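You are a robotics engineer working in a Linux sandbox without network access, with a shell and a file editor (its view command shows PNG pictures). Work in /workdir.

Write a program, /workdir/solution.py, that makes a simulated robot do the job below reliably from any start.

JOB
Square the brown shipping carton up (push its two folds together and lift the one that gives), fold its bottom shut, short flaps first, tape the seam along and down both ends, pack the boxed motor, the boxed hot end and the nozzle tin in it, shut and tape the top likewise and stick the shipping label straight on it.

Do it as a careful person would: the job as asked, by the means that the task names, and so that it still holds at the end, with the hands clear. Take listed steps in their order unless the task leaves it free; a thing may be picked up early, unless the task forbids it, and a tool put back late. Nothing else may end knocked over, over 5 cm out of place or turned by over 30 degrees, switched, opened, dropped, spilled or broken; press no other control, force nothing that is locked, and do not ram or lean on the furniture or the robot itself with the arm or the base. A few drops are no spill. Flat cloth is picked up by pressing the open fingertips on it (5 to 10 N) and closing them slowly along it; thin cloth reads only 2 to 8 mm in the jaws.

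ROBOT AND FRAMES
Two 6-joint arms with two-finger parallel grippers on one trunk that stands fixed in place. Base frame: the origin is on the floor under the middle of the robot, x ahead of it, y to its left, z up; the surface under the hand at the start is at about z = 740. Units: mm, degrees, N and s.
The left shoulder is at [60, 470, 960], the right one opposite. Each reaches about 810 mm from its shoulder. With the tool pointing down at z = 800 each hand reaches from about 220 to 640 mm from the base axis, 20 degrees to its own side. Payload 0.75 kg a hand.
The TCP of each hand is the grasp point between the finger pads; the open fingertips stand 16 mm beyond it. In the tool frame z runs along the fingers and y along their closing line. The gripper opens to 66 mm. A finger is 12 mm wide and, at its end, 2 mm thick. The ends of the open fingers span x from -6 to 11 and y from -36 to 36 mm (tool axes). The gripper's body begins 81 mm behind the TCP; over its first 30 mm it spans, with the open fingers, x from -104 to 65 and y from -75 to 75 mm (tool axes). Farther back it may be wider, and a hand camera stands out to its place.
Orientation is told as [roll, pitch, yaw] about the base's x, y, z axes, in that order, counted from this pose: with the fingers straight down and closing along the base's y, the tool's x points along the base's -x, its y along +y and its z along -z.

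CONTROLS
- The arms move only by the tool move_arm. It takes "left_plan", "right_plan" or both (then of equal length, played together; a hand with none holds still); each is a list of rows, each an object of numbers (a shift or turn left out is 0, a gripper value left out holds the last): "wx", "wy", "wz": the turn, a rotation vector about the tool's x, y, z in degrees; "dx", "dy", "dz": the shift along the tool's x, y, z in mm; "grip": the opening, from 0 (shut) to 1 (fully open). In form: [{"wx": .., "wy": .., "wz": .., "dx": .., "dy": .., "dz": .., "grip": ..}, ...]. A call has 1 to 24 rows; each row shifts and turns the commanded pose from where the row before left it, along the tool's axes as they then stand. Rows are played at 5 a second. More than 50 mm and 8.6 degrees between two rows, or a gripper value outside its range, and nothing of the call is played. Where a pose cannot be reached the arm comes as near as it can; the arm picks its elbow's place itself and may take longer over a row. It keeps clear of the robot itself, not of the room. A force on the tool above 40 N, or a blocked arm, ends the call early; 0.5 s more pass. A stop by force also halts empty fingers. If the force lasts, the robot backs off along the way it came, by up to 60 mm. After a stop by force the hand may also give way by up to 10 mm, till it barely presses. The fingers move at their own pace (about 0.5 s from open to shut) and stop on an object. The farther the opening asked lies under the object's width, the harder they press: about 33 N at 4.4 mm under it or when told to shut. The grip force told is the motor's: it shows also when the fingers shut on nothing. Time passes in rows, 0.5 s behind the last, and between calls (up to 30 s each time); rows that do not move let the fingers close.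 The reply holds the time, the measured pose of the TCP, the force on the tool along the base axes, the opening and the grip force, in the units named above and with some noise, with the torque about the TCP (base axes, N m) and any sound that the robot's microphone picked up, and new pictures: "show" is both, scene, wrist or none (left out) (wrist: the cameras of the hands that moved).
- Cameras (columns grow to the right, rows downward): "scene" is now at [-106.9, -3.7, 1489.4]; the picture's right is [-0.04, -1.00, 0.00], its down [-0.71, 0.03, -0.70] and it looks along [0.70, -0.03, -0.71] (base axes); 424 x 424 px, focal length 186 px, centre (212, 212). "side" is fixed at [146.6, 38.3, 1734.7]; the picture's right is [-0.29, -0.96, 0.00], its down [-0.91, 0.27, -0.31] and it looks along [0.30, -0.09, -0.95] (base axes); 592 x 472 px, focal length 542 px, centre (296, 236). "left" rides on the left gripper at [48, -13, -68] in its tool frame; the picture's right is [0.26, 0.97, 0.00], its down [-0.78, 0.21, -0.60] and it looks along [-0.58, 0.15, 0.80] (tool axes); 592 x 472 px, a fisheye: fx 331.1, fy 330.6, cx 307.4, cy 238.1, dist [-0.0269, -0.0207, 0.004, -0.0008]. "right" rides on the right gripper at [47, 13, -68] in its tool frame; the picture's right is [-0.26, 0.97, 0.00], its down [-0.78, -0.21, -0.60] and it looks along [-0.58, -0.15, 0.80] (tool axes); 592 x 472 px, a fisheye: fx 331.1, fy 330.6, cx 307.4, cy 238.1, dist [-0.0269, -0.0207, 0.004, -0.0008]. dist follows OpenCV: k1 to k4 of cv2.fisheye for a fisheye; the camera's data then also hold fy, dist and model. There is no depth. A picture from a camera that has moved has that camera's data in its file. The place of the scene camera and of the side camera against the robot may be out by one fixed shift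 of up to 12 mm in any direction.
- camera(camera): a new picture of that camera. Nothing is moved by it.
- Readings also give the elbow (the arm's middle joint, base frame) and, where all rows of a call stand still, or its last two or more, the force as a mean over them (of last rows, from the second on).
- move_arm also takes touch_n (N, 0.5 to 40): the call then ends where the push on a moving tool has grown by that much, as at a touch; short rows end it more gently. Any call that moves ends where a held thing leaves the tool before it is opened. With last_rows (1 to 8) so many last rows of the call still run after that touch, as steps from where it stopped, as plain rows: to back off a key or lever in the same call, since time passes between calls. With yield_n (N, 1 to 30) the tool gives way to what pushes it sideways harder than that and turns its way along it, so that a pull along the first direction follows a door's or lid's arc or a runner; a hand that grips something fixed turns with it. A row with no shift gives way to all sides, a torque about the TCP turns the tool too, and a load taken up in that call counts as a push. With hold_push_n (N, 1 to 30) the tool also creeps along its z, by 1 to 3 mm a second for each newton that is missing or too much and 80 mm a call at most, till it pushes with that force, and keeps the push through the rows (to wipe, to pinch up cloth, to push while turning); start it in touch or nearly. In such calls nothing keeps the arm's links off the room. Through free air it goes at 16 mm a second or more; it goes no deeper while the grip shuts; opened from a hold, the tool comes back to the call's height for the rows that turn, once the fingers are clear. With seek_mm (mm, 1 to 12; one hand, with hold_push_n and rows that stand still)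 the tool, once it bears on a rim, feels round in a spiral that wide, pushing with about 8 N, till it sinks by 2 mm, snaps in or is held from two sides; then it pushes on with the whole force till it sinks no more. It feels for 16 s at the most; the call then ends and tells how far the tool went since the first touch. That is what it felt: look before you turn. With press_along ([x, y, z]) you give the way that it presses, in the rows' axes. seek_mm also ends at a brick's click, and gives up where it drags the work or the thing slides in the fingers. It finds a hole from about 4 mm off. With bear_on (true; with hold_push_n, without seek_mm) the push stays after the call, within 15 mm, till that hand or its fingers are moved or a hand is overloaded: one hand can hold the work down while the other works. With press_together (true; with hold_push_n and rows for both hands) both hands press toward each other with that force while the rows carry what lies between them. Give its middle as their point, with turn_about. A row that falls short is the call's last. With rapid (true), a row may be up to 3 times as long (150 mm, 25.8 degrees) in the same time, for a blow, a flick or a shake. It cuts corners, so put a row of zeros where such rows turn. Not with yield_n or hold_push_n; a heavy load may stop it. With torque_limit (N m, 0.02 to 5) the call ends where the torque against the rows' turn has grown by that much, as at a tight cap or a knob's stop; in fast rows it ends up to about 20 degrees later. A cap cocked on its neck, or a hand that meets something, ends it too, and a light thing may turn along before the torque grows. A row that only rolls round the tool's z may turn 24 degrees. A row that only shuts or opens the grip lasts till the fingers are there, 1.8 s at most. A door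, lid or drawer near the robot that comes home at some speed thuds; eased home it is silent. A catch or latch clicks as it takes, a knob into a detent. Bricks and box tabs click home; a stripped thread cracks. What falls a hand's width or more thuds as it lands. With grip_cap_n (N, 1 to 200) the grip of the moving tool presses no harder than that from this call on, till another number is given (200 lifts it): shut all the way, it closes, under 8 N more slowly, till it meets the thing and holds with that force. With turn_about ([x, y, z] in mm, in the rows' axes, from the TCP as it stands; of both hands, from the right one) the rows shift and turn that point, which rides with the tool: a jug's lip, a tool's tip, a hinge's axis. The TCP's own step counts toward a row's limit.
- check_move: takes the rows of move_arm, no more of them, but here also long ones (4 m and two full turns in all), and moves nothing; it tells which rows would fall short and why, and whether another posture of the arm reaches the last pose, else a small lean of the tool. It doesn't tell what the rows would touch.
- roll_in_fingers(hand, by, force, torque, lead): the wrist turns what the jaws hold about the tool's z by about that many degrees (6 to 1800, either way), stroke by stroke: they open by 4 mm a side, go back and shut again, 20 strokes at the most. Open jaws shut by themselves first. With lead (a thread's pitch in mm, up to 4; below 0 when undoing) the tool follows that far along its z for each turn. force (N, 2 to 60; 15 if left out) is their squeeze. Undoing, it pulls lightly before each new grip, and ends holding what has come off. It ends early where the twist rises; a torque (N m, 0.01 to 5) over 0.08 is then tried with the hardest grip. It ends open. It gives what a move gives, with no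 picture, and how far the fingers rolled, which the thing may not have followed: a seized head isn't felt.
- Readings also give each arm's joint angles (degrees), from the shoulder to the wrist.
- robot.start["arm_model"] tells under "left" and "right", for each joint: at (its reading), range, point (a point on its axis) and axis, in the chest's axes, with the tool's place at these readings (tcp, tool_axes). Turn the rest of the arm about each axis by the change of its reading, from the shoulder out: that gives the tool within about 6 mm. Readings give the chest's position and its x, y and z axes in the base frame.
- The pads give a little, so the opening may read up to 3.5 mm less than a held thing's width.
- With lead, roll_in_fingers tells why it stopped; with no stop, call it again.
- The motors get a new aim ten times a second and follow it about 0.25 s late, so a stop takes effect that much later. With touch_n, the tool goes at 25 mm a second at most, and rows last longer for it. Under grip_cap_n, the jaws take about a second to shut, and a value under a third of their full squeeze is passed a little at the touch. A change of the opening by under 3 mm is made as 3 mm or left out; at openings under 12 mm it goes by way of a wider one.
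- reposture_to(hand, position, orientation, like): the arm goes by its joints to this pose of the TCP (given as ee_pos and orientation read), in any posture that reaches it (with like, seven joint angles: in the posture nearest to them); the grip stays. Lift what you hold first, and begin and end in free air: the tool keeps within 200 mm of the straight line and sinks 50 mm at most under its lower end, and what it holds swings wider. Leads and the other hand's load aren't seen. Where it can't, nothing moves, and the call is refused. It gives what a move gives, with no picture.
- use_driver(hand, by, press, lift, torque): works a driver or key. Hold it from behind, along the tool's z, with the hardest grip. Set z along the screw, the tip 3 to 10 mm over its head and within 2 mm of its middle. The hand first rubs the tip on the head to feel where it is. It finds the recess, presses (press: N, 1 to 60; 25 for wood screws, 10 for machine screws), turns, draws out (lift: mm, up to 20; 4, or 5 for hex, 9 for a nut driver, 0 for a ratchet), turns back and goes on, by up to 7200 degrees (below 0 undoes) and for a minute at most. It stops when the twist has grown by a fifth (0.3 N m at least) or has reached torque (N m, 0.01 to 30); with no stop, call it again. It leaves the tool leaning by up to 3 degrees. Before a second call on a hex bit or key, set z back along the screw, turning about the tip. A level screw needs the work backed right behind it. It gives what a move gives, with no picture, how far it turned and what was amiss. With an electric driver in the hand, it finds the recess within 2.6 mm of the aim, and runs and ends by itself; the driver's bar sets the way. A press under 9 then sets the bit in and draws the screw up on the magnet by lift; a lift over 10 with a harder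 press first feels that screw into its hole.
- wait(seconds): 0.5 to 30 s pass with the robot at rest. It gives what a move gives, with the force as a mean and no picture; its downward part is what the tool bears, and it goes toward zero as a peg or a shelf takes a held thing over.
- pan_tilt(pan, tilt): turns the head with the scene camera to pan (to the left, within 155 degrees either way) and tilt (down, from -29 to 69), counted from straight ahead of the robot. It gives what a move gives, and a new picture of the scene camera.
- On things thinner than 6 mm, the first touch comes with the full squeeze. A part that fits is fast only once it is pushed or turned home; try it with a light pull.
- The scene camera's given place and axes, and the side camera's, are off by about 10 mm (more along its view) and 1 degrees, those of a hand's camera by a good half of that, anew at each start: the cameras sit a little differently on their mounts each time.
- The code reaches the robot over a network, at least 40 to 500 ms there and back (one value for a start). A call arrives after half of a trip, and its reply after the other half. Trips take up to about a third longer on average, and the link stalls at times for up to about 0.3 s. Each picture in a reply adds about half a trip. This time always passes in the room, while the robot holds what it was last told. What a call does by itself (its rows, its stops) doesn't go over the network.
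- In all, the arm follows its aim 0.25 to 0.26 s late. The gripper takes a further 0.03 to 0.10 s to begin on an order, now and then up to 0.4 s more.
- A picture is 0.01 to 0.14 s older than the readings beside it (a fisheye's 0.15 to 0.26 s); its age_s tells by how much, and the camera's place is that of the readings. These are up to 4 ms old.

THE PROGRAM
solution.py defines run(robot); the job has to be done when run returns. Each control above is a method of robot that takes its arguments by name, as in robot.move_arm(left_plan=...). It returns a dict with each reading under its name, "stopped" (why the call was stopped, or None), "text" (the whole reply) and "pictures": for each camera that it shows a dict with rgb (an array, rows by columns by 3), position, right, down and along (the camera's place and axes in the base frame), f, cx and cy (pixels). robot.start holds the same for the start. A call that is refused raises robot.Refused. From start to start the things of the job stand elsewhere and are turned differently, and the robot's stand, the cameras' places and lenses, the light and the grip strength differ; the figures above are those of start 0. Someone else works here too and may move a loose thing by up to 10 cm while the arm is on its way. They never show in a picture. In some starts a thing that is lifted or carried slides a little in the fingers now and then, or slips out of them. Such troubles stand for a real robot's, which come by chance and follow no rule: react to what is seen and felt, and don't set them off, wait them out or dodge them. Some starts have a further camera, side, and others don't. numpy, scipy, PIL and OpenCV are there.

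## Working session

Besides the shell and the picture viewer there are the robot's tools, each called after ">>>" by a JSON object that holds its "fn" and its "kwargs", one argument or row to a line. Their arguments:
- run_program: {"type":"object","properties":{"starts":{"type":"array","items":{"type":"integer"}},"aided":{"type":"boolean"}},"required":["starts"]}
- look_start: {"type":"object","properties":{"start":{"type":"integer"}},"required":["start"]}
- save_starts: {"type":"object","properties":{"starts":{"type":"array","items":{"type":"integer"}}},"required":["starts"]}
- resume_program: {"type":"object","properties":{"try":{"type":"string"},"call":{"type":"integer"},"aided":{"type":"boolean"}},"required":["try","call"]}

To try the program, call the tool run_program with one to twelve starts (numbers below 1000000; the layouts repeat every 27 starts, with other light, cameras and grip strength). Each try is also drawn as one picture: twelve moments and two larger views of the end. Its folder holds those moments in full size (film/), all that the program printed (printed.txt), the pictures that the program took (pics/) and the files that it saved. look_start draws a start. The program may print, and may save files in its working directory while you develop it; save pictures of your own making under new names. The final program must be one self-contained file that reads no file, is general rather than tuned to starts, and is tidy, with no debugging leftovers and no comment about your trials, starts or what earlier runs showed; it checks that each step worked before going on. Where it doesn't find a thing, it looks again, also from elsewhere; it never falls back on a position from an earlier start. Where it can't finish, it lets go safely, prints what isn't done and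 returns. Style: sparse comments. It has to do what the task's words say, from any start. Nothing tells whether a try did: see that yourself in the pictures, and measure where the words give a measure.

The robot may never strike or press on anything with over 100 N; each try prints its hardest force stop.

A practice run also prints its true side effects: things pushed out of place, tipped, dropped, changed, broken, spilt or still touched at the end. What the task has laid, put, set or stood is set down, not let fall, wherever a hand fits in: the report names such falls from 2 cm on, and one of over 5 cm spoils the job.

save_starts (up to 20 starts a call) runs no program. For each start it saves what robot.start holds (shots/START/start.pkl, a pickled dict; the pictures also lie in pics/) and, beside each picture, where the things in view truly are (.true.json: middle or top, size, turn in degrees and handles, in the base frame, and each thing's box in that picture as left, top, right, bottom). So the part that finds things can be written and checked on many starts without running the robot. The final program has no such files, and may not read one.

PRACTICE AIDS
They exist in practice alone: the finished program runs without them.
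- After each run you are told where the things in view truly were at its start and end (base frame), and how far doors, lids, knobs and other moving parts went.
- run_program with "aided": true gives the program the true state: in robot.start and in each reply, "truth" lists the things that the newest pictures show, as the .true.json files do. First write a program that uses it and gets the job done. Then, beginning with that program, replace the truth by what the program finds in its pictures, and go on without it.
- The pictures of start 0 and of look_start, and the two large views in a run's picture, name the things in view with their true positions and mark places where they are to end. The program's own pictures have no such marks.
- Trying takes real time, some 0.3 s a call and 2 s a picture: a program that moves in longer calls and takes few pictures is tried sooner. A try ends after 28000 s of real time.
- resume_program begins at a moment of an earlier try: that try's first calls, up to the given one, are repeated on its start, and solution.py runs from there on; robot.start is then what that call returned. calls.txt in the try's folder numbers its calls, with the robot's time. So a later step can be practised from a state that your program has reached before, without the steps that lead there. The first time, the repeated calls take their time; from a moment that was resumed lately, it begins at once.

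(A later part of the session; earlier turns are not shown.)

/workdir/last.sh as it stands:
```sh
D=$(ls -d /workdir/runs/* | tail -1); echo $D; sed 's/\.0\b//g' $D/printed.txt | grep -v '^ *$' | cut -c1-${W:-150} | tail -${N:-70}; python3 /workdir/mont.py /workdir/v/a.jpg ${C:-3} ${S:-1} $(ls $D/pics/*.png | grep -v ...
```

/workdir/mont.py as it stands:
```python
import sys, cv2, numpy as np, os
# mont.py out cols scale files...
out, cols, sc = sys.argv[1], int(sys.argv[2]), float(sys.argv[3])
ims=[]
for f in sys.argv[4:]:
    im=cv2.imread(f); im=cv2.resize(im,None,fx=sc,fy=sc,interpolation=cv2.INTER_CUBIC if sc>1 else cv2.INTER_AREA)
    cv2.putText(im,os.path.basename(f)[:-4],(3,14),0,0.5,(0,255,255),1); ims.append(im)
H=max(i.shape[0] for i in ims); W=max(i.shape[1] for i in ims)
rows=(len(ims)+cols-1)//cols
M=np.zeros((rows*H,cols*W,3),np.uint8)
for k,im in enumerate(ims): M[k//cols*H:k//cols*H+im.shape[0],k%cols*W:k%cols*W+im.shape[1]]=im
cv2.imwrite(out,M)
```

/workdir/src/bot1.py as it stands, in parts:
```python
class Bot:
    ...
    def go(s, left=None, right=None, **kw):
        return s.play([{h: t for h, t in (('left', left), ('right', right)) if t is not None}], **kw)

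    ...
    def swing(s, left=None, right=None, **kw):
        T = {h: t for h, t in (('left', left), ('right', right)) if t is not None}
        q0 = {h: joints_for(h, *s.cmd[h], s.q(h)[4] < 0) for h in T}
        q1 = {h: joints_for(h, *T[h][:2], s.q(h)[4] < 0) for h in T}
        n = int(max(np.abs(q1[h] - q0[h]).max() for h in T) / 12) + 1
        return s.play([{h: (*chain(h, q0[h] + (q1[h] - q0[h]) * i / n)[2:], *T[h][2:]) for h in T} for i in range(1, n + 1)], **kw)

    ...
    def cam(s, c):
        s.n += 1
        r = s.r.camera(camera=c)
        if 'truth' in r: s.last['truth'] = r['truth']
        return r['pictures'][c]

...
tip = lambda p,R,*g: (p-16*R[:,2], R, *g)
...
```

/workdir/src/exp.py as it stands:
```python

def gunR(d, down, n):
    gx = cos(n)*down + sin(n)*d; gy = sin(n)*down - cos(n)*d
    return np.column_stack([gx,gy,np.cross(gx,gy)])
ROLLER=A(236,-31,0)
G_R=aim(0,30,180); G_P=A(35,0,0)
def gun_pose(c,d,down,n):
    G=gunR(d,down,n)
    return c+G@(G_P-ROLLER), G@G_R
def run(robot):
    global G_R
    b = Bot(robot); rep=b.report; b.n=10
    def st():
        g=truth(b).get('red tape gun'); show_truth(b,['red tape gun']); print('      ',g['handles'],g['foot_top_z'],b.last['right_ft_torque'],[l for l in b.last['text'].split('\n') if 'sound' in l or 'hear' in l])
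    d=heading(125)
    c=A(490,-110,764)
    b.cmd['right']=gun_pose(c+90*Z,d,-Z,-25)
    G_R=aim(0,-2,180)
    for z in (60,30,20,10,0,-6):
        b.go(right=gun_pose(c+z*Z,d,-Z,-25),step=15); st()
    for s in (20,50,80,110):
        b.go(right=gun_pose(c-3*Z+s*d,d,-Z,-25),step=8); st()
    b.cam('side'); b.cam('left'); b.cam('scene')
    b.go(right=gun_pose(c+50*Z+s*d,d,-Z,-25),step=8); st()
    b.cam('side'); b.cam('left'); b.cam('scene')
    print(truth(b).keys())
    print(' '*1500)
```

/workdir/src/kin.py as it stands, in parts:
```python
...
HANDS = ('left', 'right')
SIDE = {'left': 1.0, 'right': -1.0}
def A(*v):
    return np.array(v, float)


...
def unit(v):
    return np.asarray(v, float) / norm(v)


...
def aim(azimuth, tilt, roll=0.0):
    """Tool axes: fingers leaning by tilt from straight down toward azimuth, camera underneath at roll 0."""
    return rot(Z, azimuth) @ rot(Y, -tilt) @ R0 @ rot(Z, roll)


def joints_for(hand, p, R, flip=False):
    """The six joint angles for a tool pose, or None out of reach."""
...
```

```bash
cd /workdir; P=6 sh last.sh
```

```text
/workdir/runs/011_start0
#11 27.8 r at[458 -65 1018] e[1 -1 -1][1 2 -0] F[0 1 0] q[51 20 114 -159 46 141] w22
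   T lw=2 | c [445, 96, 742] y-83 t0 | red tape gun [499, -31, 989] y28 t143
       [[417, -56, 1032]] [867, 1112] [-0.08, 0.46, -0.02] []
#12 28.7 r at[458 -64 988] e[1 -0 -1][0 2 0] F[0 1 1] q[51 24 115 -161 51 144] w21.8
   T lw=2 | c [445, 96, 742] y-83 t0 | red tape gun [496, -34, 953] y24 t135
       [[419, -51, 1006]] [817, 1090] [-0.13, 0.51, -0.05] []
#13 29.5 r at[458 -64 978] e[1 -1 -1][1 2 -0] F[1 1 0] q[51 25 115 -161 53 144] w21.8
   T lw=2 | c [445, 96, 742] y-83 t0 | red tape gun [496, -34, 943] y24 t135
       [[419, -51, 996]] [807, 1080] [-0.12, 0.54, -0.04] []
#14 30.2 r at[458 -64 969] e[1 -1 -1][0 1 -0] F[1 1 1] q[51 27 115 -161 54 145] w21.8
   T lw=2 | c [445, 96, 742] y-83 t0 | red tape gun [496, -35, 934] y24 t135
       [[419, -52, 986]] [797, 1070] [-0.17, 0.51, 0.02] []
#15 31 r at[458 -64 958] e[1 -1 -2][0 1 -0] F[-1 1 0] q[51 28 115 -162 56 145] w21.8
   T lw=2 | c [445, 96, 742] y-83 t0 | red tape gun [496, -35, 923] y24 t135
       [[418, -52, 975]] [786, 1060] [-0.16, 0.53, -0.03] []
#16 31.8 r at[458 -65 952] e[1 -1 -1][0 1 -0] F[-1 -1 0] q[51 29 115 -162 56 145] w21.8
   T lw=2 | c [445, 96, 742] y-83 t0 | red tape gun [496, -35, 917] y24 t135
       [[418, -52, 969]] [780, 1054] [-0.13, 0.55, -0.05] []
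#17 32.9 r at[446 -51 952] e[-0 -4 -5][0 2 -0] F[-5 -7 -1] q[54 29 114 -158 56 144] w21.8
   T lw=2 | c [445, 96, 742] y-83 t0 | red tape gun [482, -21, 917] y24 t135
       [[405, -38, 970]] [780, 1054] [0.05, 0.11, 0.02] []
#18 34.3 r at[428 -26 950] e[-1 -3 -6][0 2 -0] F[-4 -8 -0] q[58 31 112 -153 56 140] w21.8
   T lw=2 | c [445, 96, 742] y-83 t0 | red tape gun [464, 4, 916] y24 t135
       [[387, -13, 969]] [779, 1053] [0.05, 0.18, 0.04] []
#19 35.6 r at[412 -2 951] e[-0 -4 -5][0 2 -0] F[-4 -8 -0] q[62 32 109 -148 56 136] w21.8
   T lw=2 | c [446, 96, 742] y-83 t0 | red tape gun [447, 28, 918] y24 t135
       [[370, 10, 971]] [782, 1055] [0.03, 0.1, -0.02] []
#20 37 r at[402 16 952] e[8 -11 -5][-0 1 -1] F[-3 -11 0] q[64 34 105 -143 56 132] w21.8
   T lw=2 | c [446, 96, 742] y-83 t0 | red tape gun [438, 42, 918] y21 t133
       [[361, 30, 973]] [778, 1058] [-0.07, 0.15, -0.06] []
#24 39.3 r at[397 22 982] e[3 -5 -27][-2 2 -1] F[0 -0 -12] q[65 29 105 -140 50 126] w21.8
   T lw=2 | c [446, 95, 742] y-83 t0 | red tape gun [428, 40, 944] y14 t123
       [[359, 39, 1009]] [790, 1098] [0.01, 0.08, -0.07] []
dict_keys(['c', 'boxed motor', 'c inside', 'boxed hot end', 'nozzle tin', 'shipping label', 'c left wall', 'c left bottom', 'red tape gun', 'c front b
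```

View /workdir/v/a.jpg

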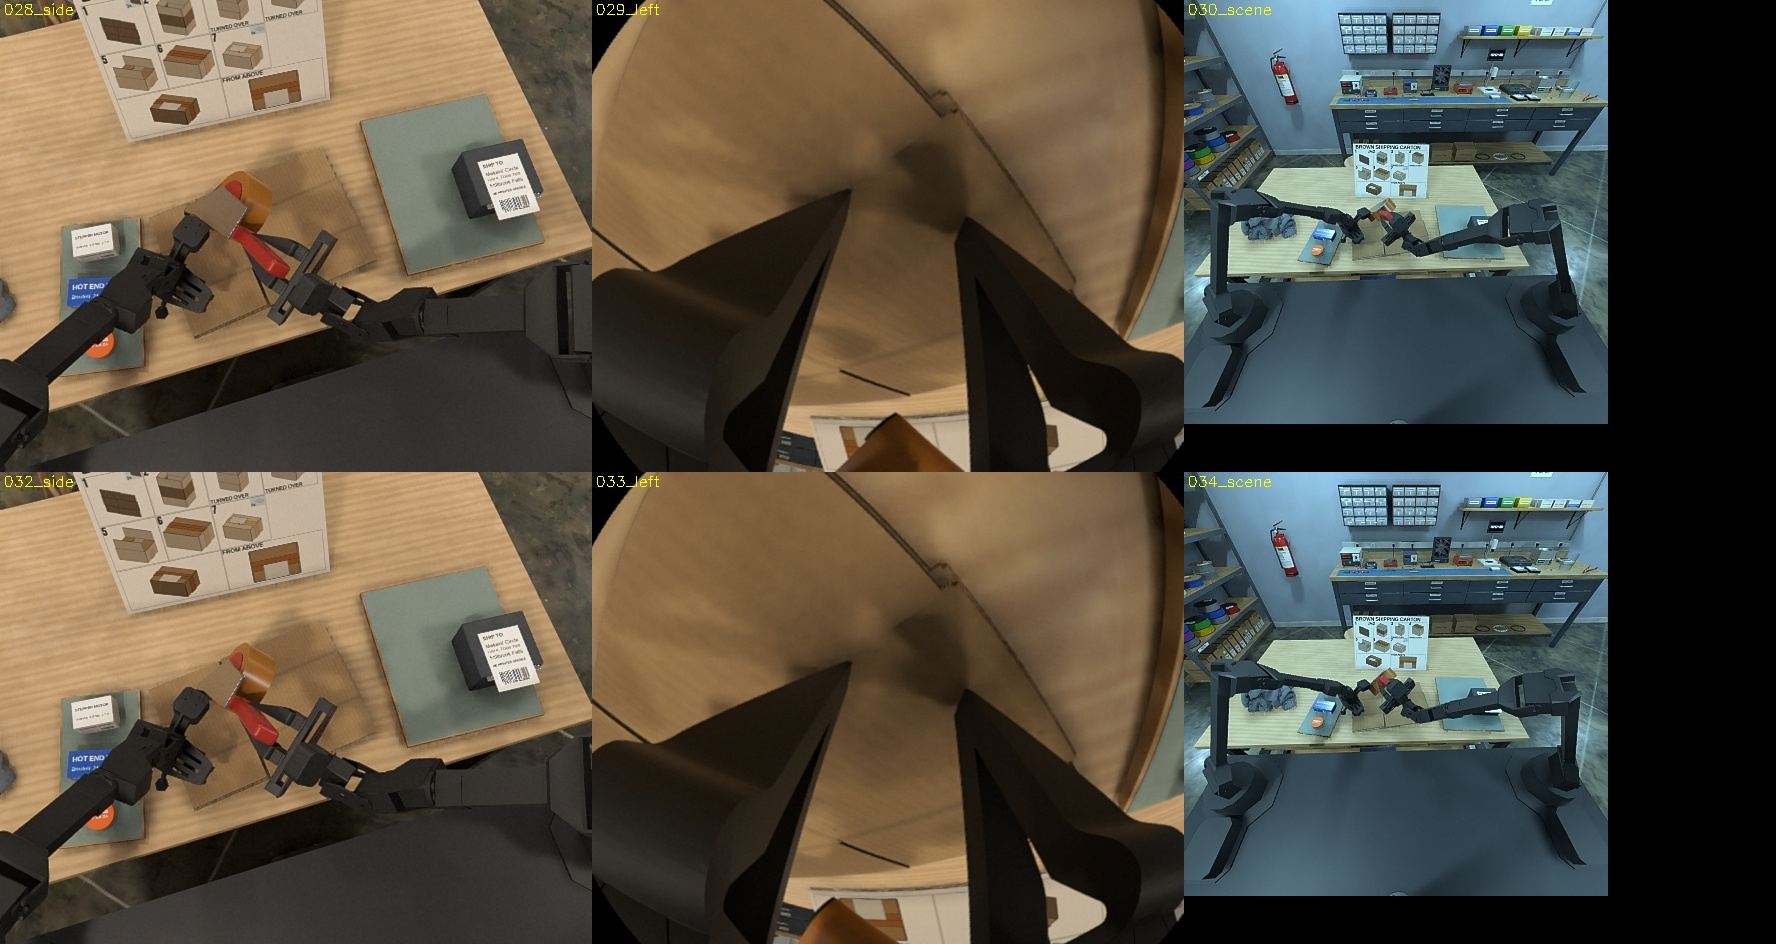

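```bash
cd /workdir; sed -i 's/G_R=aim(0,-2,180)/G_R=aim(0,62,180)/; s/(60,30,20,10,0,-6)/(60,20,10,0,-6)/; s/(20,50,80,110)/(20,50,90)/' src/exp.py; cat src/kin.py src/bot1.py src/exp.py > solution.py
```

```text
(no output)
```

>>> {"fn": "resume_program", "kwargs": {
  "try": "010_start0",
  "call": 10,
  "aided": true
}}

```text
start 0: the program ran to its end; ended at 38 s after 15 calls; force stops 0; side effects: ct gun is still touched; carton left is still touched; carton left bottom is still touched; picture: runs/012_start0/film.png
truly, at the start (base frame, mm): brown shipping carton middle [442.0, 99.0, 742.0], turned -83.0 degrees; boxed motor middle [524.0, 314.0, 775.0], turned -95.0 degrees; brown shipping carton inside top [398.0, 94.0, 818.0], turned -83.0 degrees; boxed hot end middle [433.0, 330.0, 769.0], turned -104.0 degrees; nozzle tin middle [344.0, 342.0, 766.0], turned -100.0 degrees; shipping label middle [396.0, -428.0, 829.0], turned -93.0 degrees; brown shipping carton back bottom flap middle [373.0, -61.0, 751.0], turned to 0.0 degrees (shut 90.0, open 0.0); brown shipping carton back wall middle [461.0, -50.0, 751.0], turned to 178.0 degrees (shut 90.0, open 0.0); brown shipping carton front bottom flap middle [354.0, 88.0, 742.0], turned to 0.0 degrees (shut 90.0, open 0.0); brown shipping carton left bottom flap middle [354.0, 123.0, 748.0], turned to 0.0 degrees (shut 90.0, open 0.0); brown shipping carton back top flap middle [550.0, -38.0, 751.0], turned to 0.0 degrees (shut 90.0, open 0.0); red tape gun middle [466.0, -283.0, 783.0], turned -1.0 degrees; order board middle [435.0, 330.0, 747.0], turned -100.0 degrees; brown shipping carton left wall middle [438.0, 134.0, 748.0], turned to 2.0 degrees (shut 90.0, open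 0.0); brown shipping carton front top flap middle [531.0, 110.0, 742.0], turned to 0.0 degrees (shut 90.0, open 0.0); brown shipping carton left top flap middle [522.0, 145.0, 748.0], turned to 0.0 degrees (shut 90.0, open 0.0)
truly, at the end (base frame, mm): brown shipping carton middle [446.0, 96.0, 742.0], turned -83.0 degrees; boxed motor middle [524.0, 314.0, 775.0], turned -95.0 degrees; brown shipping carton inside top [401.0, 90.0, 818.0], turned -83.0 degrees; boxed hot end middle [433.0, 330.0, 769.0], turned -104.0 degrees; nozzle tin middle [344.0, 342.0, 766.0], turned -100.0 degrees; shipping label middle [396.0, -428.0, 829.0], turned -93.0 degrees; brown shipping carton left wall middle [441.0, 131.0, 748.0], turned to 2.1 degrees (shut 90.0, open 0.0); brown shipping carton left bottom flap middle [357.0, 120.0, 748.0], turned to 0.0 degrees (shut 90.0, open 0.0); red tape gun middle [424.0, -15.0, 958.0], turned -50.0 degrees; brown shipping carton front bottom flap middle [357.0, 85.0, 742.0], turned to 0.1 degrees (shut 90.0, open 0.0); brown shipping carton left top flap middle [526.0, 141.0, 748.0], turned to 0.0 degrees (shut 90.0, open 0.0); brown shipping carton front top flap middle [534.0, 107.0, 742.0], turned to 0.0 degrees (shut 90.0, open 0.0); order board middle [435.0, 330.0, 747.0], turned -100.0 degrees; brown shipping carton back wall middle [464.0, -53.0, 751.0], turned to 178.0 degrees (shut 90.0, open 0.0); brown shipping carton back bottom flap middle [376.0, -64.0, 751.0], turned to 0.0 degrees (shut 90.0, open 0.0); brown shipping carton back top flap middle [552.0, -42.0, 751.0], turned to 0.0 degrees (shut 90.0, open 0.0)
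truly, parts that move: brown shipping carton back bottom flap turns from 90 (shut) to 0 (open) degrees: 0 at the start, 0 to 0 on the way, 0 at the end; brown shipping carton back wall turns from 90 (shut) to 0 (open) degrees: 178 at the start, 178 to 178 on the way, 178 at the end; brown shipping carton front bottom flap turns from 90 (shut) to 0 (open) degrees: 0 at the start, 0 to 0.1 on the way, 0.1 at the end; brown shipping carton left bottom flap turns from 90 (shut) to 0 (open) degrees: 0 at the start, 0 to 0 on the way, 0 at the end; brown shipping carton back top flap turns from 90 (shut) to 0 (open) degrees: 0 at the start, 0 to 0 on the way, 0 at the end; brown shipping carton left wall turns from 90 (shut) to 0 (open) degrees: 2 at the start, 2 to 2.1 on the way, 2.1 at the end; brown shipping carton front top flap turns from 90 (shut) to 0 (open) degrees: 0 at the start, 0 to 0 on the way, 0 at the end; brown shipping carton left top flap turns from 90 (shut) to 0 (open) degrees: 0 at the start, 0 to 0 on the way, 0 at the end
]
#17 33.8 r at[431 -27 959] e[2 -4 3][-0 -0 0] F[-6 -12 -1] q[61 35 65 -36 67 30] w21.8
   T lw=2 | c [445.0, 96.0, 742.0] y-83.0 t0 | red tape gun [452.0, -48.0, 915.0] y-47.0 t94
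       [[418.0, -6.0, 993.0]] [748.0, 1082.0] [-0.02, -0.14, 0.13] []
#18 35.4 r at[408 7 959] e[3 -3 3][-1 -0 0] F[-5 -14 -2] q[65 40 56 -36 72 31] w21.8
   T lw=2 | c [445.0, 96.0, 742.0] y-83.0 t0 | red tape gun [429.0, -15.0, 915.0] y-47.0 t95
       [[394.0, 28.0, 993.0]] [748.0, 1082.0] [-0.01, -0.19, 0.2] []
#22 37.6 r at[405 9 1002] e[-1 -1 -7][-0 1 -1] F[-6 -14 -9] q[65 40 48 -34 80 26] w21.8
   T lw=2 | c [446.0, 96.0, 742.0] y-83.0 t0 | red tape gun [424.0, -15.0, 958.0] y-50.0 t94
       [[392.0, 27.0, 1036.0]] [791.0, 1125.0] [0.32, -0.02, 0.11] []
dict_keys(['c', 'boxed motor', 'c inside', 'boxed hot end', 'nozzle tin', 'shipping label', 'c left wall', 'c left bottom', 'red tape gun', 'c front bottom', 'c left top', 'c front top', 'order board', 'c back wall', 'c back bottom', 'c back top'])
```

```bash
cd /workdir; P=6 sh last.sh
```

```text
/workdir/runs/012_start0
#11 27.9 r at[454 -65 1015] e[-3 -1 -4][0 1 -0] F[-7 -12 -7] q[56 29 64 -33 70 22] w21.8
   T lw=2 | c [445, 96, 742] y-83 t0 | red tape gun [475, -88, 970] y-49 t94
       [[442, -46, 1048]] [802, 1137] [0.25, -0.05, 0.08] []
#12 29 r at[456 -61 979] e[-2 2 -0][1 1 -0] F[0 1 0] q[56 30 69 -34 65 26] w21.8
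   T lw=2 | c [445, 96, 742] y-83 t0 | red tape gun [476, -83, 933] y-49 t94
       [[443, -41, 1012]] [765, 1100] [0.12, 0.34, -0.14] []
#13 29.8 r at[455 -62 969] e[-2 1 -0][1 1 -1] F[1 1 -0] q[56 31 70 -34 64 27] w21.8
   T lw=2 | c [445, 96, 742] y-83 t0 | red tape gun [476, -83, 923] y-49 t94
       [[443, -42, 1002]] [756, 1090] [0.13, 0.36, -0.14] []
#14 30.6 r at[456 -63 961] e[-2 1 2][1 0 -1] F[1 2 3] q[56 31 72 -35 62 28] w21.8
   T lw=2 | c [445, 96, 742] y-83 t0 | red tape gun [476, -84, 915] y-48 t94
       [[443, -42, 994]] [748, 1082] [-0.01, 0.29, -0.18] []
#15 31.3 r at[457 -62 961] e[-0 2 7][1 -0 -0] F[0 3 5] q[56 31 72 -36 62 28] w21.8
   T lw=2 | c [445, 96, 742] y-83 t0 | red tape gun [479, -82, 915] y-47 t95
       [[444, -41, 994]] [748, 1083] [-0.19, 0.28, -0.17] []
#16 32.5 r at[448 -51 960] e[2 -4 4][-1 -0 0] F[-7 -11 -2] q[58 32 70 -36 64 28] w21.8
   T lw=2 | c [445, 96, 742] y-83 t0 | red tape gun [469, -72, 915] y-48 t94
       [[435, -30, 993]] [748, 1082] [0.04, -0.17, 0.17] []
#17 33.8 r at[431 -27 959] e[2 -4 3][-0 -0 0] F[-6 -12 -1] q[61 35 65 -36 67 30] w21.8
   T lw=2 | c [445, 96, 742] y-83 t0 | red tape gun [452, -48, 915] y-47 t94
       [[418, -6, 993]] [748, 1082] [-0.02, -0.14, 0.13] []
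#18 35.4 r at[408 7 959] e[3 -3 3][-1 -0 0] F[-5 -14 -2] q[65 40 56 -36 72 31] w21.8
   T lw=2 | c [445, 96, 742] y-83 t0 | red tape gun [429, -15, 915] y-47 t95
       [[394, 28, 993]] [748, 1082] [-0.01, -0.19, 0.2] []
#22 37.6 r at[405 9 1002] e[-1 -1 -7][-0 1 -1] F[-6 -14 -9] q[65 40 48 -34 80 26] w21.8
   T lw=2 | c [446, 96, 742] y-83 t0 | red tape gun [424, -15, 958] y-50 t94
       [[392, 27, 1036]] [791, 1125] [0.32, -0.02, 0.11] []
dict_keys(['c', 'boxed motor', 'c inside', 'boxed hot end', 'nozzle tin', 'shipping label', 'c left wall', 'c left bottom', 'red tape gun', 'c front b
```

View /workdir/v/a.jpg

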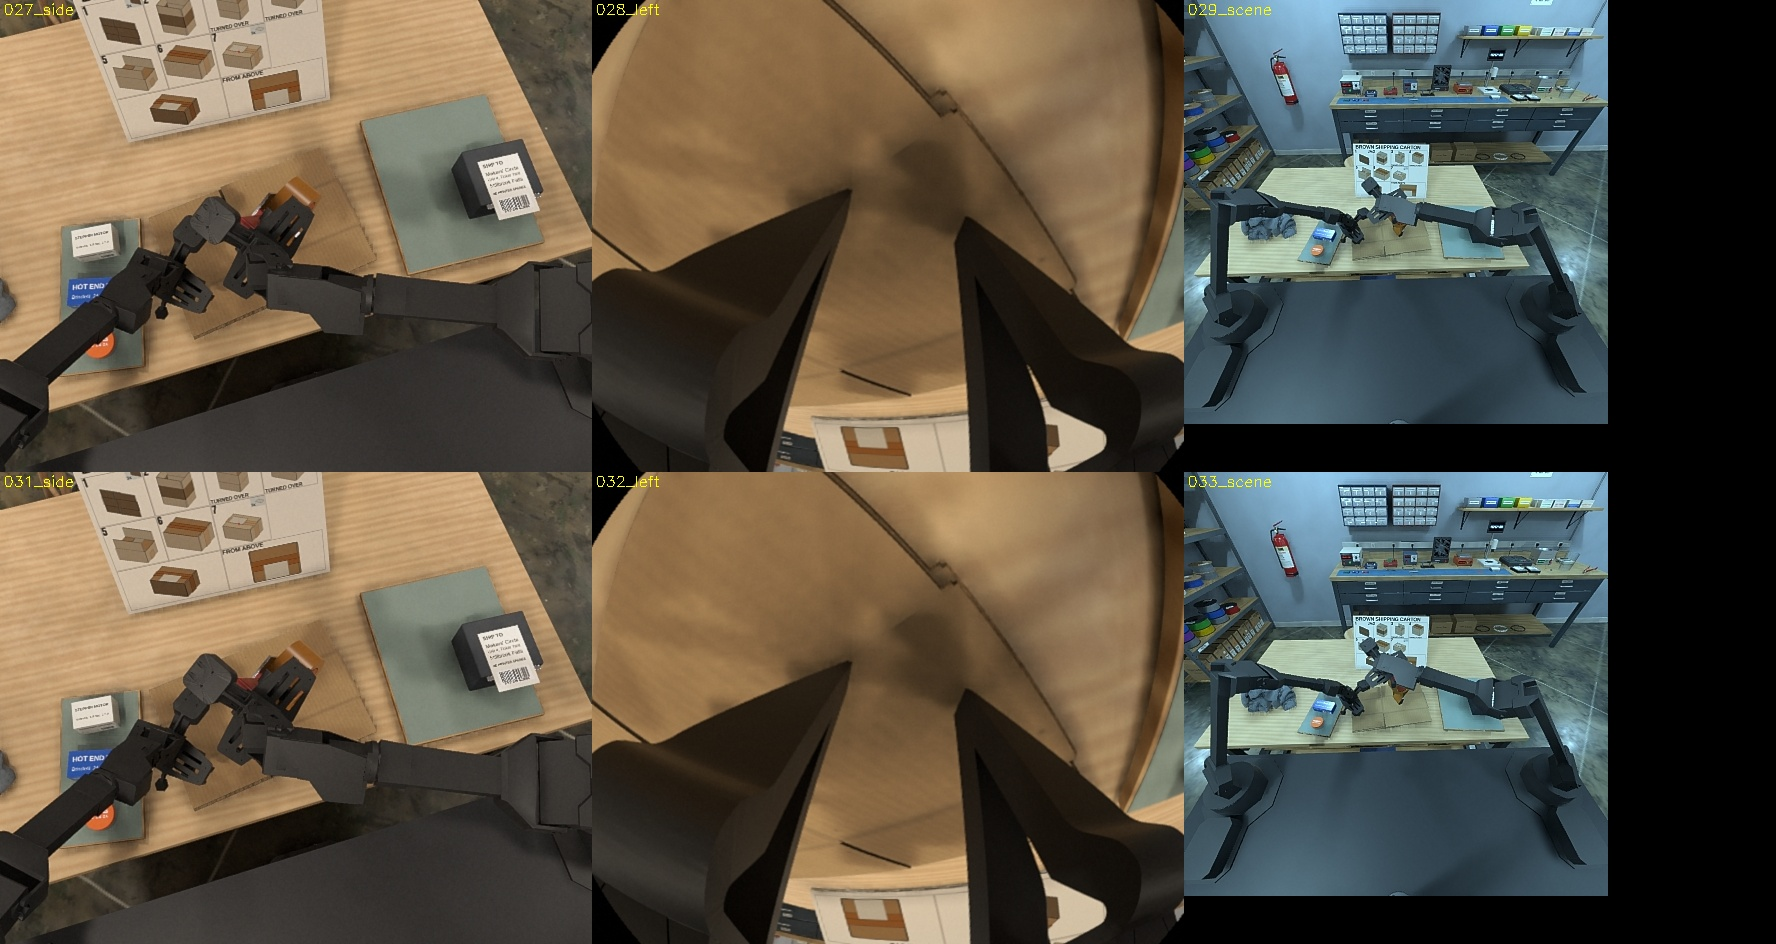

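```bash
cd /workdir; python3 - <<'E'
s=open('src/exp.py').read()
s=s[:s.index("    for z in (60")]+'''    b.go(left=tip(A(400,170,790),aim(-45,15),1))
    b.go(left=tip(A(370,150,790),aim(-65,5),1))
    b.go(left=tip(A(370,150,742),aim(-65,5),1))
    G_R=aim(0,66,180)
    for z in (60,10,-5,-14):
        b.go(right=gun_pose(c+z*Z,d,-Z,-10),step=15); st()
    b.cam('left')
    for s in (20,50,90):
        b.go(right=gun_pose(c-14*Z+s*d,d,-Z,-10),step=8); st()
    b.cam('side'); b.cam('left')
    b.go(right=gun_pose(c+50*Z+s*d,d,-Z,-10),step=8); st()
    b.cam('left')
    b.go(right=gun_pose(c+120*Z+s*d,d,-Z,-10),step=8); st()
    b.cam('left'); b.cam('scene')
    print(b.last['text'])
    print(' '*1500)
'''
open('src/exp.py','w').write(s)
E
cat src/kin.py src/bot1.py src/exp.py > solution.py
```

```text
(no output)
```

>>> {"fn": "resume_program", "kwargs": {
  "try": "010_start0",
  "call": 10,
  "aided": true
}}

```text
start 0: the program ran to its end; ended at 44 s after 18 calls; force stops 1, the hardest at 40 N; side effects: ct gun is still touched; carton left is still touched; picture: runs/013_start0/film.png
truly, at the start (base frame, mm): brown shipping carton middle [442.0, 99.0, 742.0], turned -83.0 degrees; boxed motor middle [524.0, 314.0, 775.0], turned -95.0 degrees; brown shipping carton inside top [398.0, 94.0, 818.0], turned -83.0 degrees; boxed hot end middle [433.0, 330.0, 769.0], turned -104.0 degrees; nozzle tin middle [344.0, 342.0, 766.0], turned -100.0 degrees; shipping label middle [396.0, -428.0, 829.0], turned -93.0 degrees; brown shipping carton back bottom flap middle [373.0, -61.0, 751.0], turned to 0.0 degrees (shut 90.0, open 0.0); brown shipping carton back wall middle [461.0, -50.0, 751.0], turned to 178.0 degrees (shut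 90.0, open 0.0); brown shipping carton front bottom flap middle [354.0, 88.0, 742.0], turned to 0.0 degrees (shut 90.0, open 0.0); brown shipping carton left bottom flap middle [354.0, 123.0, 748.0], turned to 0.0 degrees (shut 90.0, open 0.0); brown shipping carton back top flap middle [550.0, -38.0, 751.0], turned to 0.0 degrees (shut 90.0, open 0.0); red tape gun middle [466.0, -283.0, 783.0], turned -1.0 degrees; order board middle [435.0, 330.0, 747.0], turned -100.0 degrees; brown shipping carton left wall middle [438.0, 134.0, 748.0], turned to 2.0 degrees (shut 90.0, open 0.0); brown shipping carton front top flap middle [531.0, 110.0, 742.0], turned to 0.0 degrees (shut 90.0, open 0.0); brown shipping carton left top flap middle [522.0, 145.0, 748.0], turned to 0.0 degrees (shut 90.0, open 0.0)
truly, at the end (base frame, mm): brown shipping carton middle [445.0, 90.0, 742.0], turned -79.0 degrees; boxed motor middle [524.0, 314.0, 775.0], turned -95.0 degrees; brown shipping carton inside top [401.0, 82.0, 818.0], turned -79.0 degrees; boxed hot end middle [433.0, 330.0, 769.0], turned -104.0 degrees; nozzle tin middle [344.0, 342.0, 766.0], turned -100.0 degrees; shipping label middle [396.0, -428.0, 829.0], turned -93.0 degrees; brown shipping carton left bottom flap middle [355.0, 109.0, 748.0], turned to 0.0 degrees (shut 90.0, open 0.0); brown shipping carton left wall middle [438.0, 125.0, 748.0], turned to 2.0 degrees (shut 90.0, open 0.0); brown shipping carton front bottom flap middle [357.0, 74.0, 742.0], turned to 0.1 degrees (shut 90.0, open 0.0); red tape gun middle [440.0, -56.0, 1022.0], turned -77.0 degrees; brown shipping carton left top flap middle [522.0, 140.0, 748.0], turned to 0.0 degrees (shut 90.0, open 0.0); brown shipping carton front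 top flap middle [532.0, 106.0, 742.0], turned to 0.0 degrees (shut 90.0, open 0.0); order board middle [435.0, 330.0, 747.0], turned -100.0 degrees; brown shipping carton back bottom flap middle [385.0, -74.0, 751.0], turned to 0.0 degrees (shut 90.0, open 0.0); brown shipping carton back wall middle [472.0, -57.0, 751.0], turned to 178.0 degrees (shut 90.0, open 0.0); brown shipping carton back top flap middle [559.0, -41.0, 751.0], turned to 0.0 degrees (shut 90.0, open 0.0)
truly, parts that move: brown shipping carton back bottom flap turns from 90 (shut) to 0 (open) degrees: 0 at the start, 0 to 0 on the way, 0 at the end; brown shipping carton back wall turns from 90 (shut) to 0 (open) degrees: 178 at the start, 178 to 178 on the way, 178 at the end; brown shipping carton front bottom flap turns from 90 (shut) to 0 (open) degrees: 0 at the start, 0 to 0.1 on the way, 0.1 at the end; brown shipping carton left bottom flap turns from 90 (shut) to 0 (open) degrees: 0 at the start, 0 to 0 on the way, 0 at the end; brown shipping carton back top flap turns from 90 (shut) to 0 (open) degrees: 0 at the start, 0 to 0 on the way, 0 at the end; brown shipping carton left wall turns from 90 (shut) to 0 (open) degrees: 2 at the start, 2 to 2.1 on the way, 2 at the end; brown shipping carton front top flap turns from 90 (shut) to 0 (open) degrees: 0 at the start, 0 to 0 on the way, 0 at the end; brown shipping carton left top flap turns from 90 (shut) to 0 (open) degrees: 0 at the start, 0 to 0 on the way, 0 at the end
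  T lw=2 | c [445.0, 90.0, 742.0] y-79.0 t0 | red tape gun [440.0, -56.0, 1021.0] y-77.0 t87
       [[429.0, -25.0, 1111.0]] [858.0, 1184.0] [0.22, -0.17, 0.06] []
clock: 43.4
left_ee_pos: [373.0, 150.2, 766.5]
left_orientation: [0.2, -5.9, -63.7]
left_contact_force: [1.6, -1.2, 0.9]
left_ft_torque: [0.19, 0.07, -0.05]
left_gripper_width: 66.1
left_grip_force: 0.1
left_joint angles: [44.8, 33.5, 0.0, 101.4, 2.7, 39.5, -21.0]
left_elbow: [213.1, 318.0, 1177.0]
right_ee_pos: [432.1, -36.1, 1077.9]
right_orientation: [-9.7, -22.2, 38.5]
right_contact_force: [-10.0, -14.5, -12.3]
right_ft_torque: [0.22, -0.17, 0.06]
right_gripper_width: 21.8
right_grip_force: 32.6
right_joint angles: [54.7, 34.9, 0.0, 38.0, -15.5, 88.4, 16.0]
right_elbow: [187.0, -290.0, 1172.1]
right joints allow a turn about the tool's z of: [160.0, -190.0]
chest position: [0.0, -0.1, 960.1]
chest axes: [[1.0, 0.0, 0.0], [0.0, 1.0, 0.0], [0.0, 0.0, 1.0]]
head pan, tilt: [-2.1, 45.2]
stops so far: 1, the hardest at 40 N
```

```bash
cd /workdir; P=6 sh last.sh | grep -v '^left\|^right\|^chest'
```

```text
/workdir/runs/013_start0
#11 27.4 l at[393 175 780] e[-4 2 -25][1 1 0] F[6 -5 -6] q[41 28 109 2 30 -6] w66.1
#12 28.5 l at[366 157 789] e[-3 5 -17][1 1 1] F[-5 6 1] q[45 30 102 3 44 -22] w66.1
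STOP stopped in row 2 (left hand): the force on the tool passed its limit at 40 N (the readings are from after the stop); the commanded pose is now th
#13 29.9 l at[373 150 766] e[3 -1 8][-1 -0 2] F[1 -2 4] q[45 34 101 3 40 -21] w65.8
#14 31.4 r at[482 -112 1016] e[-5 -5 -11][0 1 -1] F[-9 -10 -8] q[45 25 66 -13 68 11] w21.8
   T lw=2 | c [444, 90, 742] y-79 t0 | red tape gun [492, -130, 959] y-75 t88
       [[479, -100, 1048]] [796, 1121] [0.2, -0.07, -0.02] []
#15 32.8 r at[483 -109 972] e[-5 -2 -5][1 2 -1] F[1 0 0] q[45 26 73 -13 60 13] w21.8
   T lw=2 | c [444, 90, 742] y-79 t0 | red tape gun [491, -125, 914] y-75 t88
       [[479, -96, 1004]] [752, 1076] [0.08, 0.29, -0.07] []
#16 33.5 r at[487 -107 970] e[-0 -0 7][2 0 -0] F[6 6 12] q[45 26 74 -14 57 14] w21.8
   T lw=2 | c [444, 90, 742] y-79 t0 | red tape gun [497, -121, 912] y-63 t90
       [[482, -94, 1002]] [751, 1073] [-0.06, 0.41, -0.06] []
#17 34.3 r at[488 -106 970] e[1 0 16][2 -1 -0] F[5 6 15] q[45 26 75 -15 56 14] w21.8
   T lw=2 | c [444, 90, 742] y-79 t0 | red tape gun [499, -120, 912] y-57 t90
       [[483, -93, 1002]] [751, 1073] [-0.13, 0.34, -0.07] []
#19 35.5 r at[485 -101 969] e[9 -11 16][1 -1 0] F[-3 -7 12] q[46 26 74 -16 56 15] w21.8
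   T lw=2 | c [444, 90, 742] y-79 t0 | red tape gun [497, -115, 912] y-57 t90
       [[479, -87, 1001]] [750, 1075] [-0.14, -0.23, 0.06] []
#20 36.9 r at[465 -73 969] e[6 -8 15][1 -1 0] F[-4 -6 11] q[50 28 72 -17 58 19] w21.8
   T lw=2 | c [444, 90, 742] y-79 t0 | red tape gun [476, -87, 912] y-58 t90
       [[459, -59, 1002]] [750, 1074] [-0.07, -0.1, 0.17] []
#21 38.6 r at[442 -39 969] e[6 -6 15][1 -1 0] F[-4 -8 12] q[54 31 67 -19 61 23] w21.8
   T lw=2 | c [444, 90, 742] y-79 t0 | red tape gun [453, -52, 912] y-57 t90
       [[435, -25, 1002]] [750, 1074] [0.02, -0.07, 0.19] []
#24 40.9 r at[432 -37 1006] e[-4 -5 -12][-0 2 -1] F[-7 -10 -9] q[55 32 58 -16 73 21] w21.8
   T lw=2 | c [445, 90, 742] y-79 t0 | red tape gun [440, -55, 949] y-77 t87
       [[428, -24, 1038]] [786, 1112] [0.23, -0.14, 0.05] []
#26 43.4 r at[432 -36 1078] e[-4 -3 -9][-0 2 -0] F[-10 -14 -12] q[55 35 38 -16 88 16] w21.8
   T lw=2 | c [445, 90, 742] y-79 t0 | red tape gun [440, -56, 1021] y-77 t87
       [[429, -25, 1111]] [858, 1184] [0.22, -0.17, 0.06] []
clock: 43.4
head pan, tilt: [-2.1, 45.2]
stops so far: 1, the hardest at 40 N
```

View /workdir/v/a.jpg

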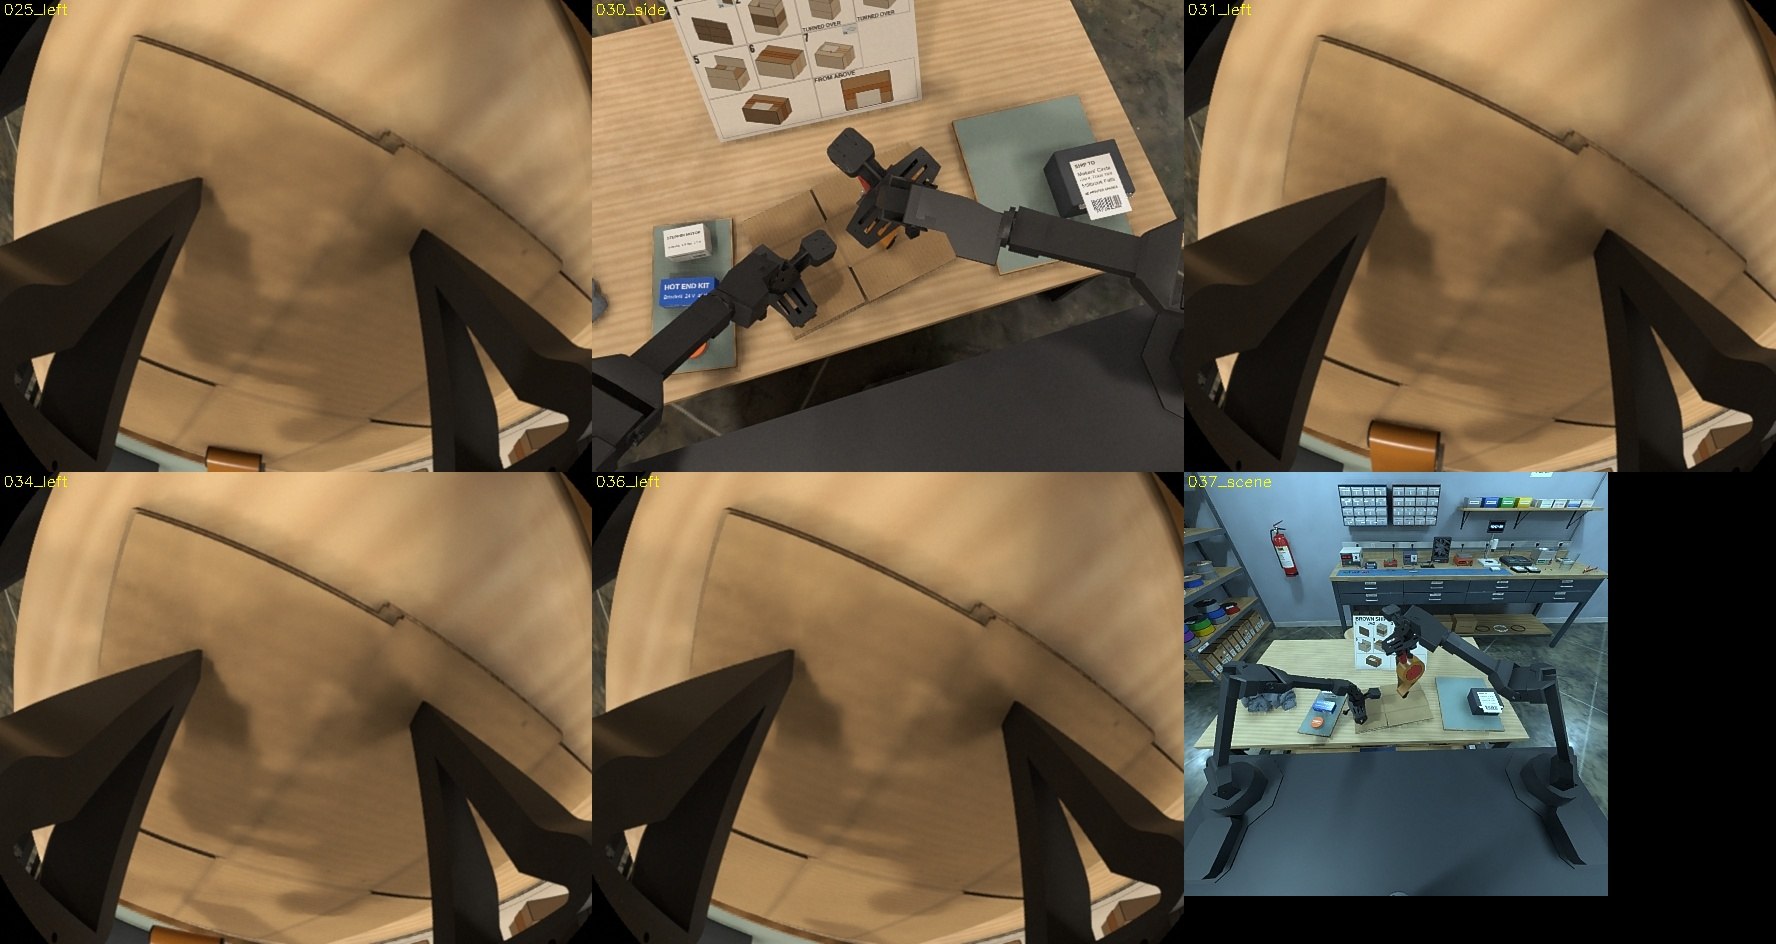

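```bash
cd /workdir
cat > src/exp.py <<'E'
import pickle
PARK={'left':(A(250,520,1080),aim(0,10)),'right':(A(250,-520,1080),aim(0,10))}
def poses(h,n,rng):
    s=SIDE[h]; out=[]
    while len(out)<n:
        R=aim(rng.uniform(-110,50)*s,rng.uniform(-15,45),rng.choice([rng.uniform(-40,40),rng.uniform(-150,150)]))
        look=R@unit(A(-0.45,0.15*s,0.88))
        if look[2]>-0.5: continue
        t=A(rng.uniform(400,650),s*rng.uniform(-100,380),760)
        p=t-look*rng.uniform(230,450)-R@A(48,-13*s,-68)
        q=joints_for(h,p,R)
        if q is None or p[2]<890 or not(-5<q[0]<75 and -35<q[1]<58 and 42<q[2]<140 and abs(q[3])<120 and 20<q[4]<112 and abs(q[5])<150): continue
        if (p+R@A(-104,0,-81))[0]>660 or p[0]>640: continue
        out.append((p,R,q))
    seq=[out.pop()]
    while out:
        i=np.argmin([np.abs(o[2]-seq[-1][2]).max() for o in out]); seq.append(out.pop(i))
    return seq
def run(robot):
    b = Bot(robot); b.report=lambda h:None
    rng=np.random.default_rng(int(robot.start['left_ee_pos'][0]*10))
    D=[]
    b.swing(**PARK,step=45)
    for c in ('side','scene'): D.append((c,b.cam(c),dict(b.last)))
    for h in HANDS:
        for p,R,q in poses(h,28,rng):
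            b.swing(**{h:(p,R)},step=45)
            b.last=robot.wait(seconds=0.6)
            pic=b.cam(h)
            D.append((h,pic,dict(b.last,cmd=b.cmd[h])))
        b.swing(**{h:PARK[h]},step=45)
    pickle.dump(D,open('data.pkl','wb'))
E
cat src/kin.py src/bot1.py src/exp.py > solution.py
```

```text
(no output)
```

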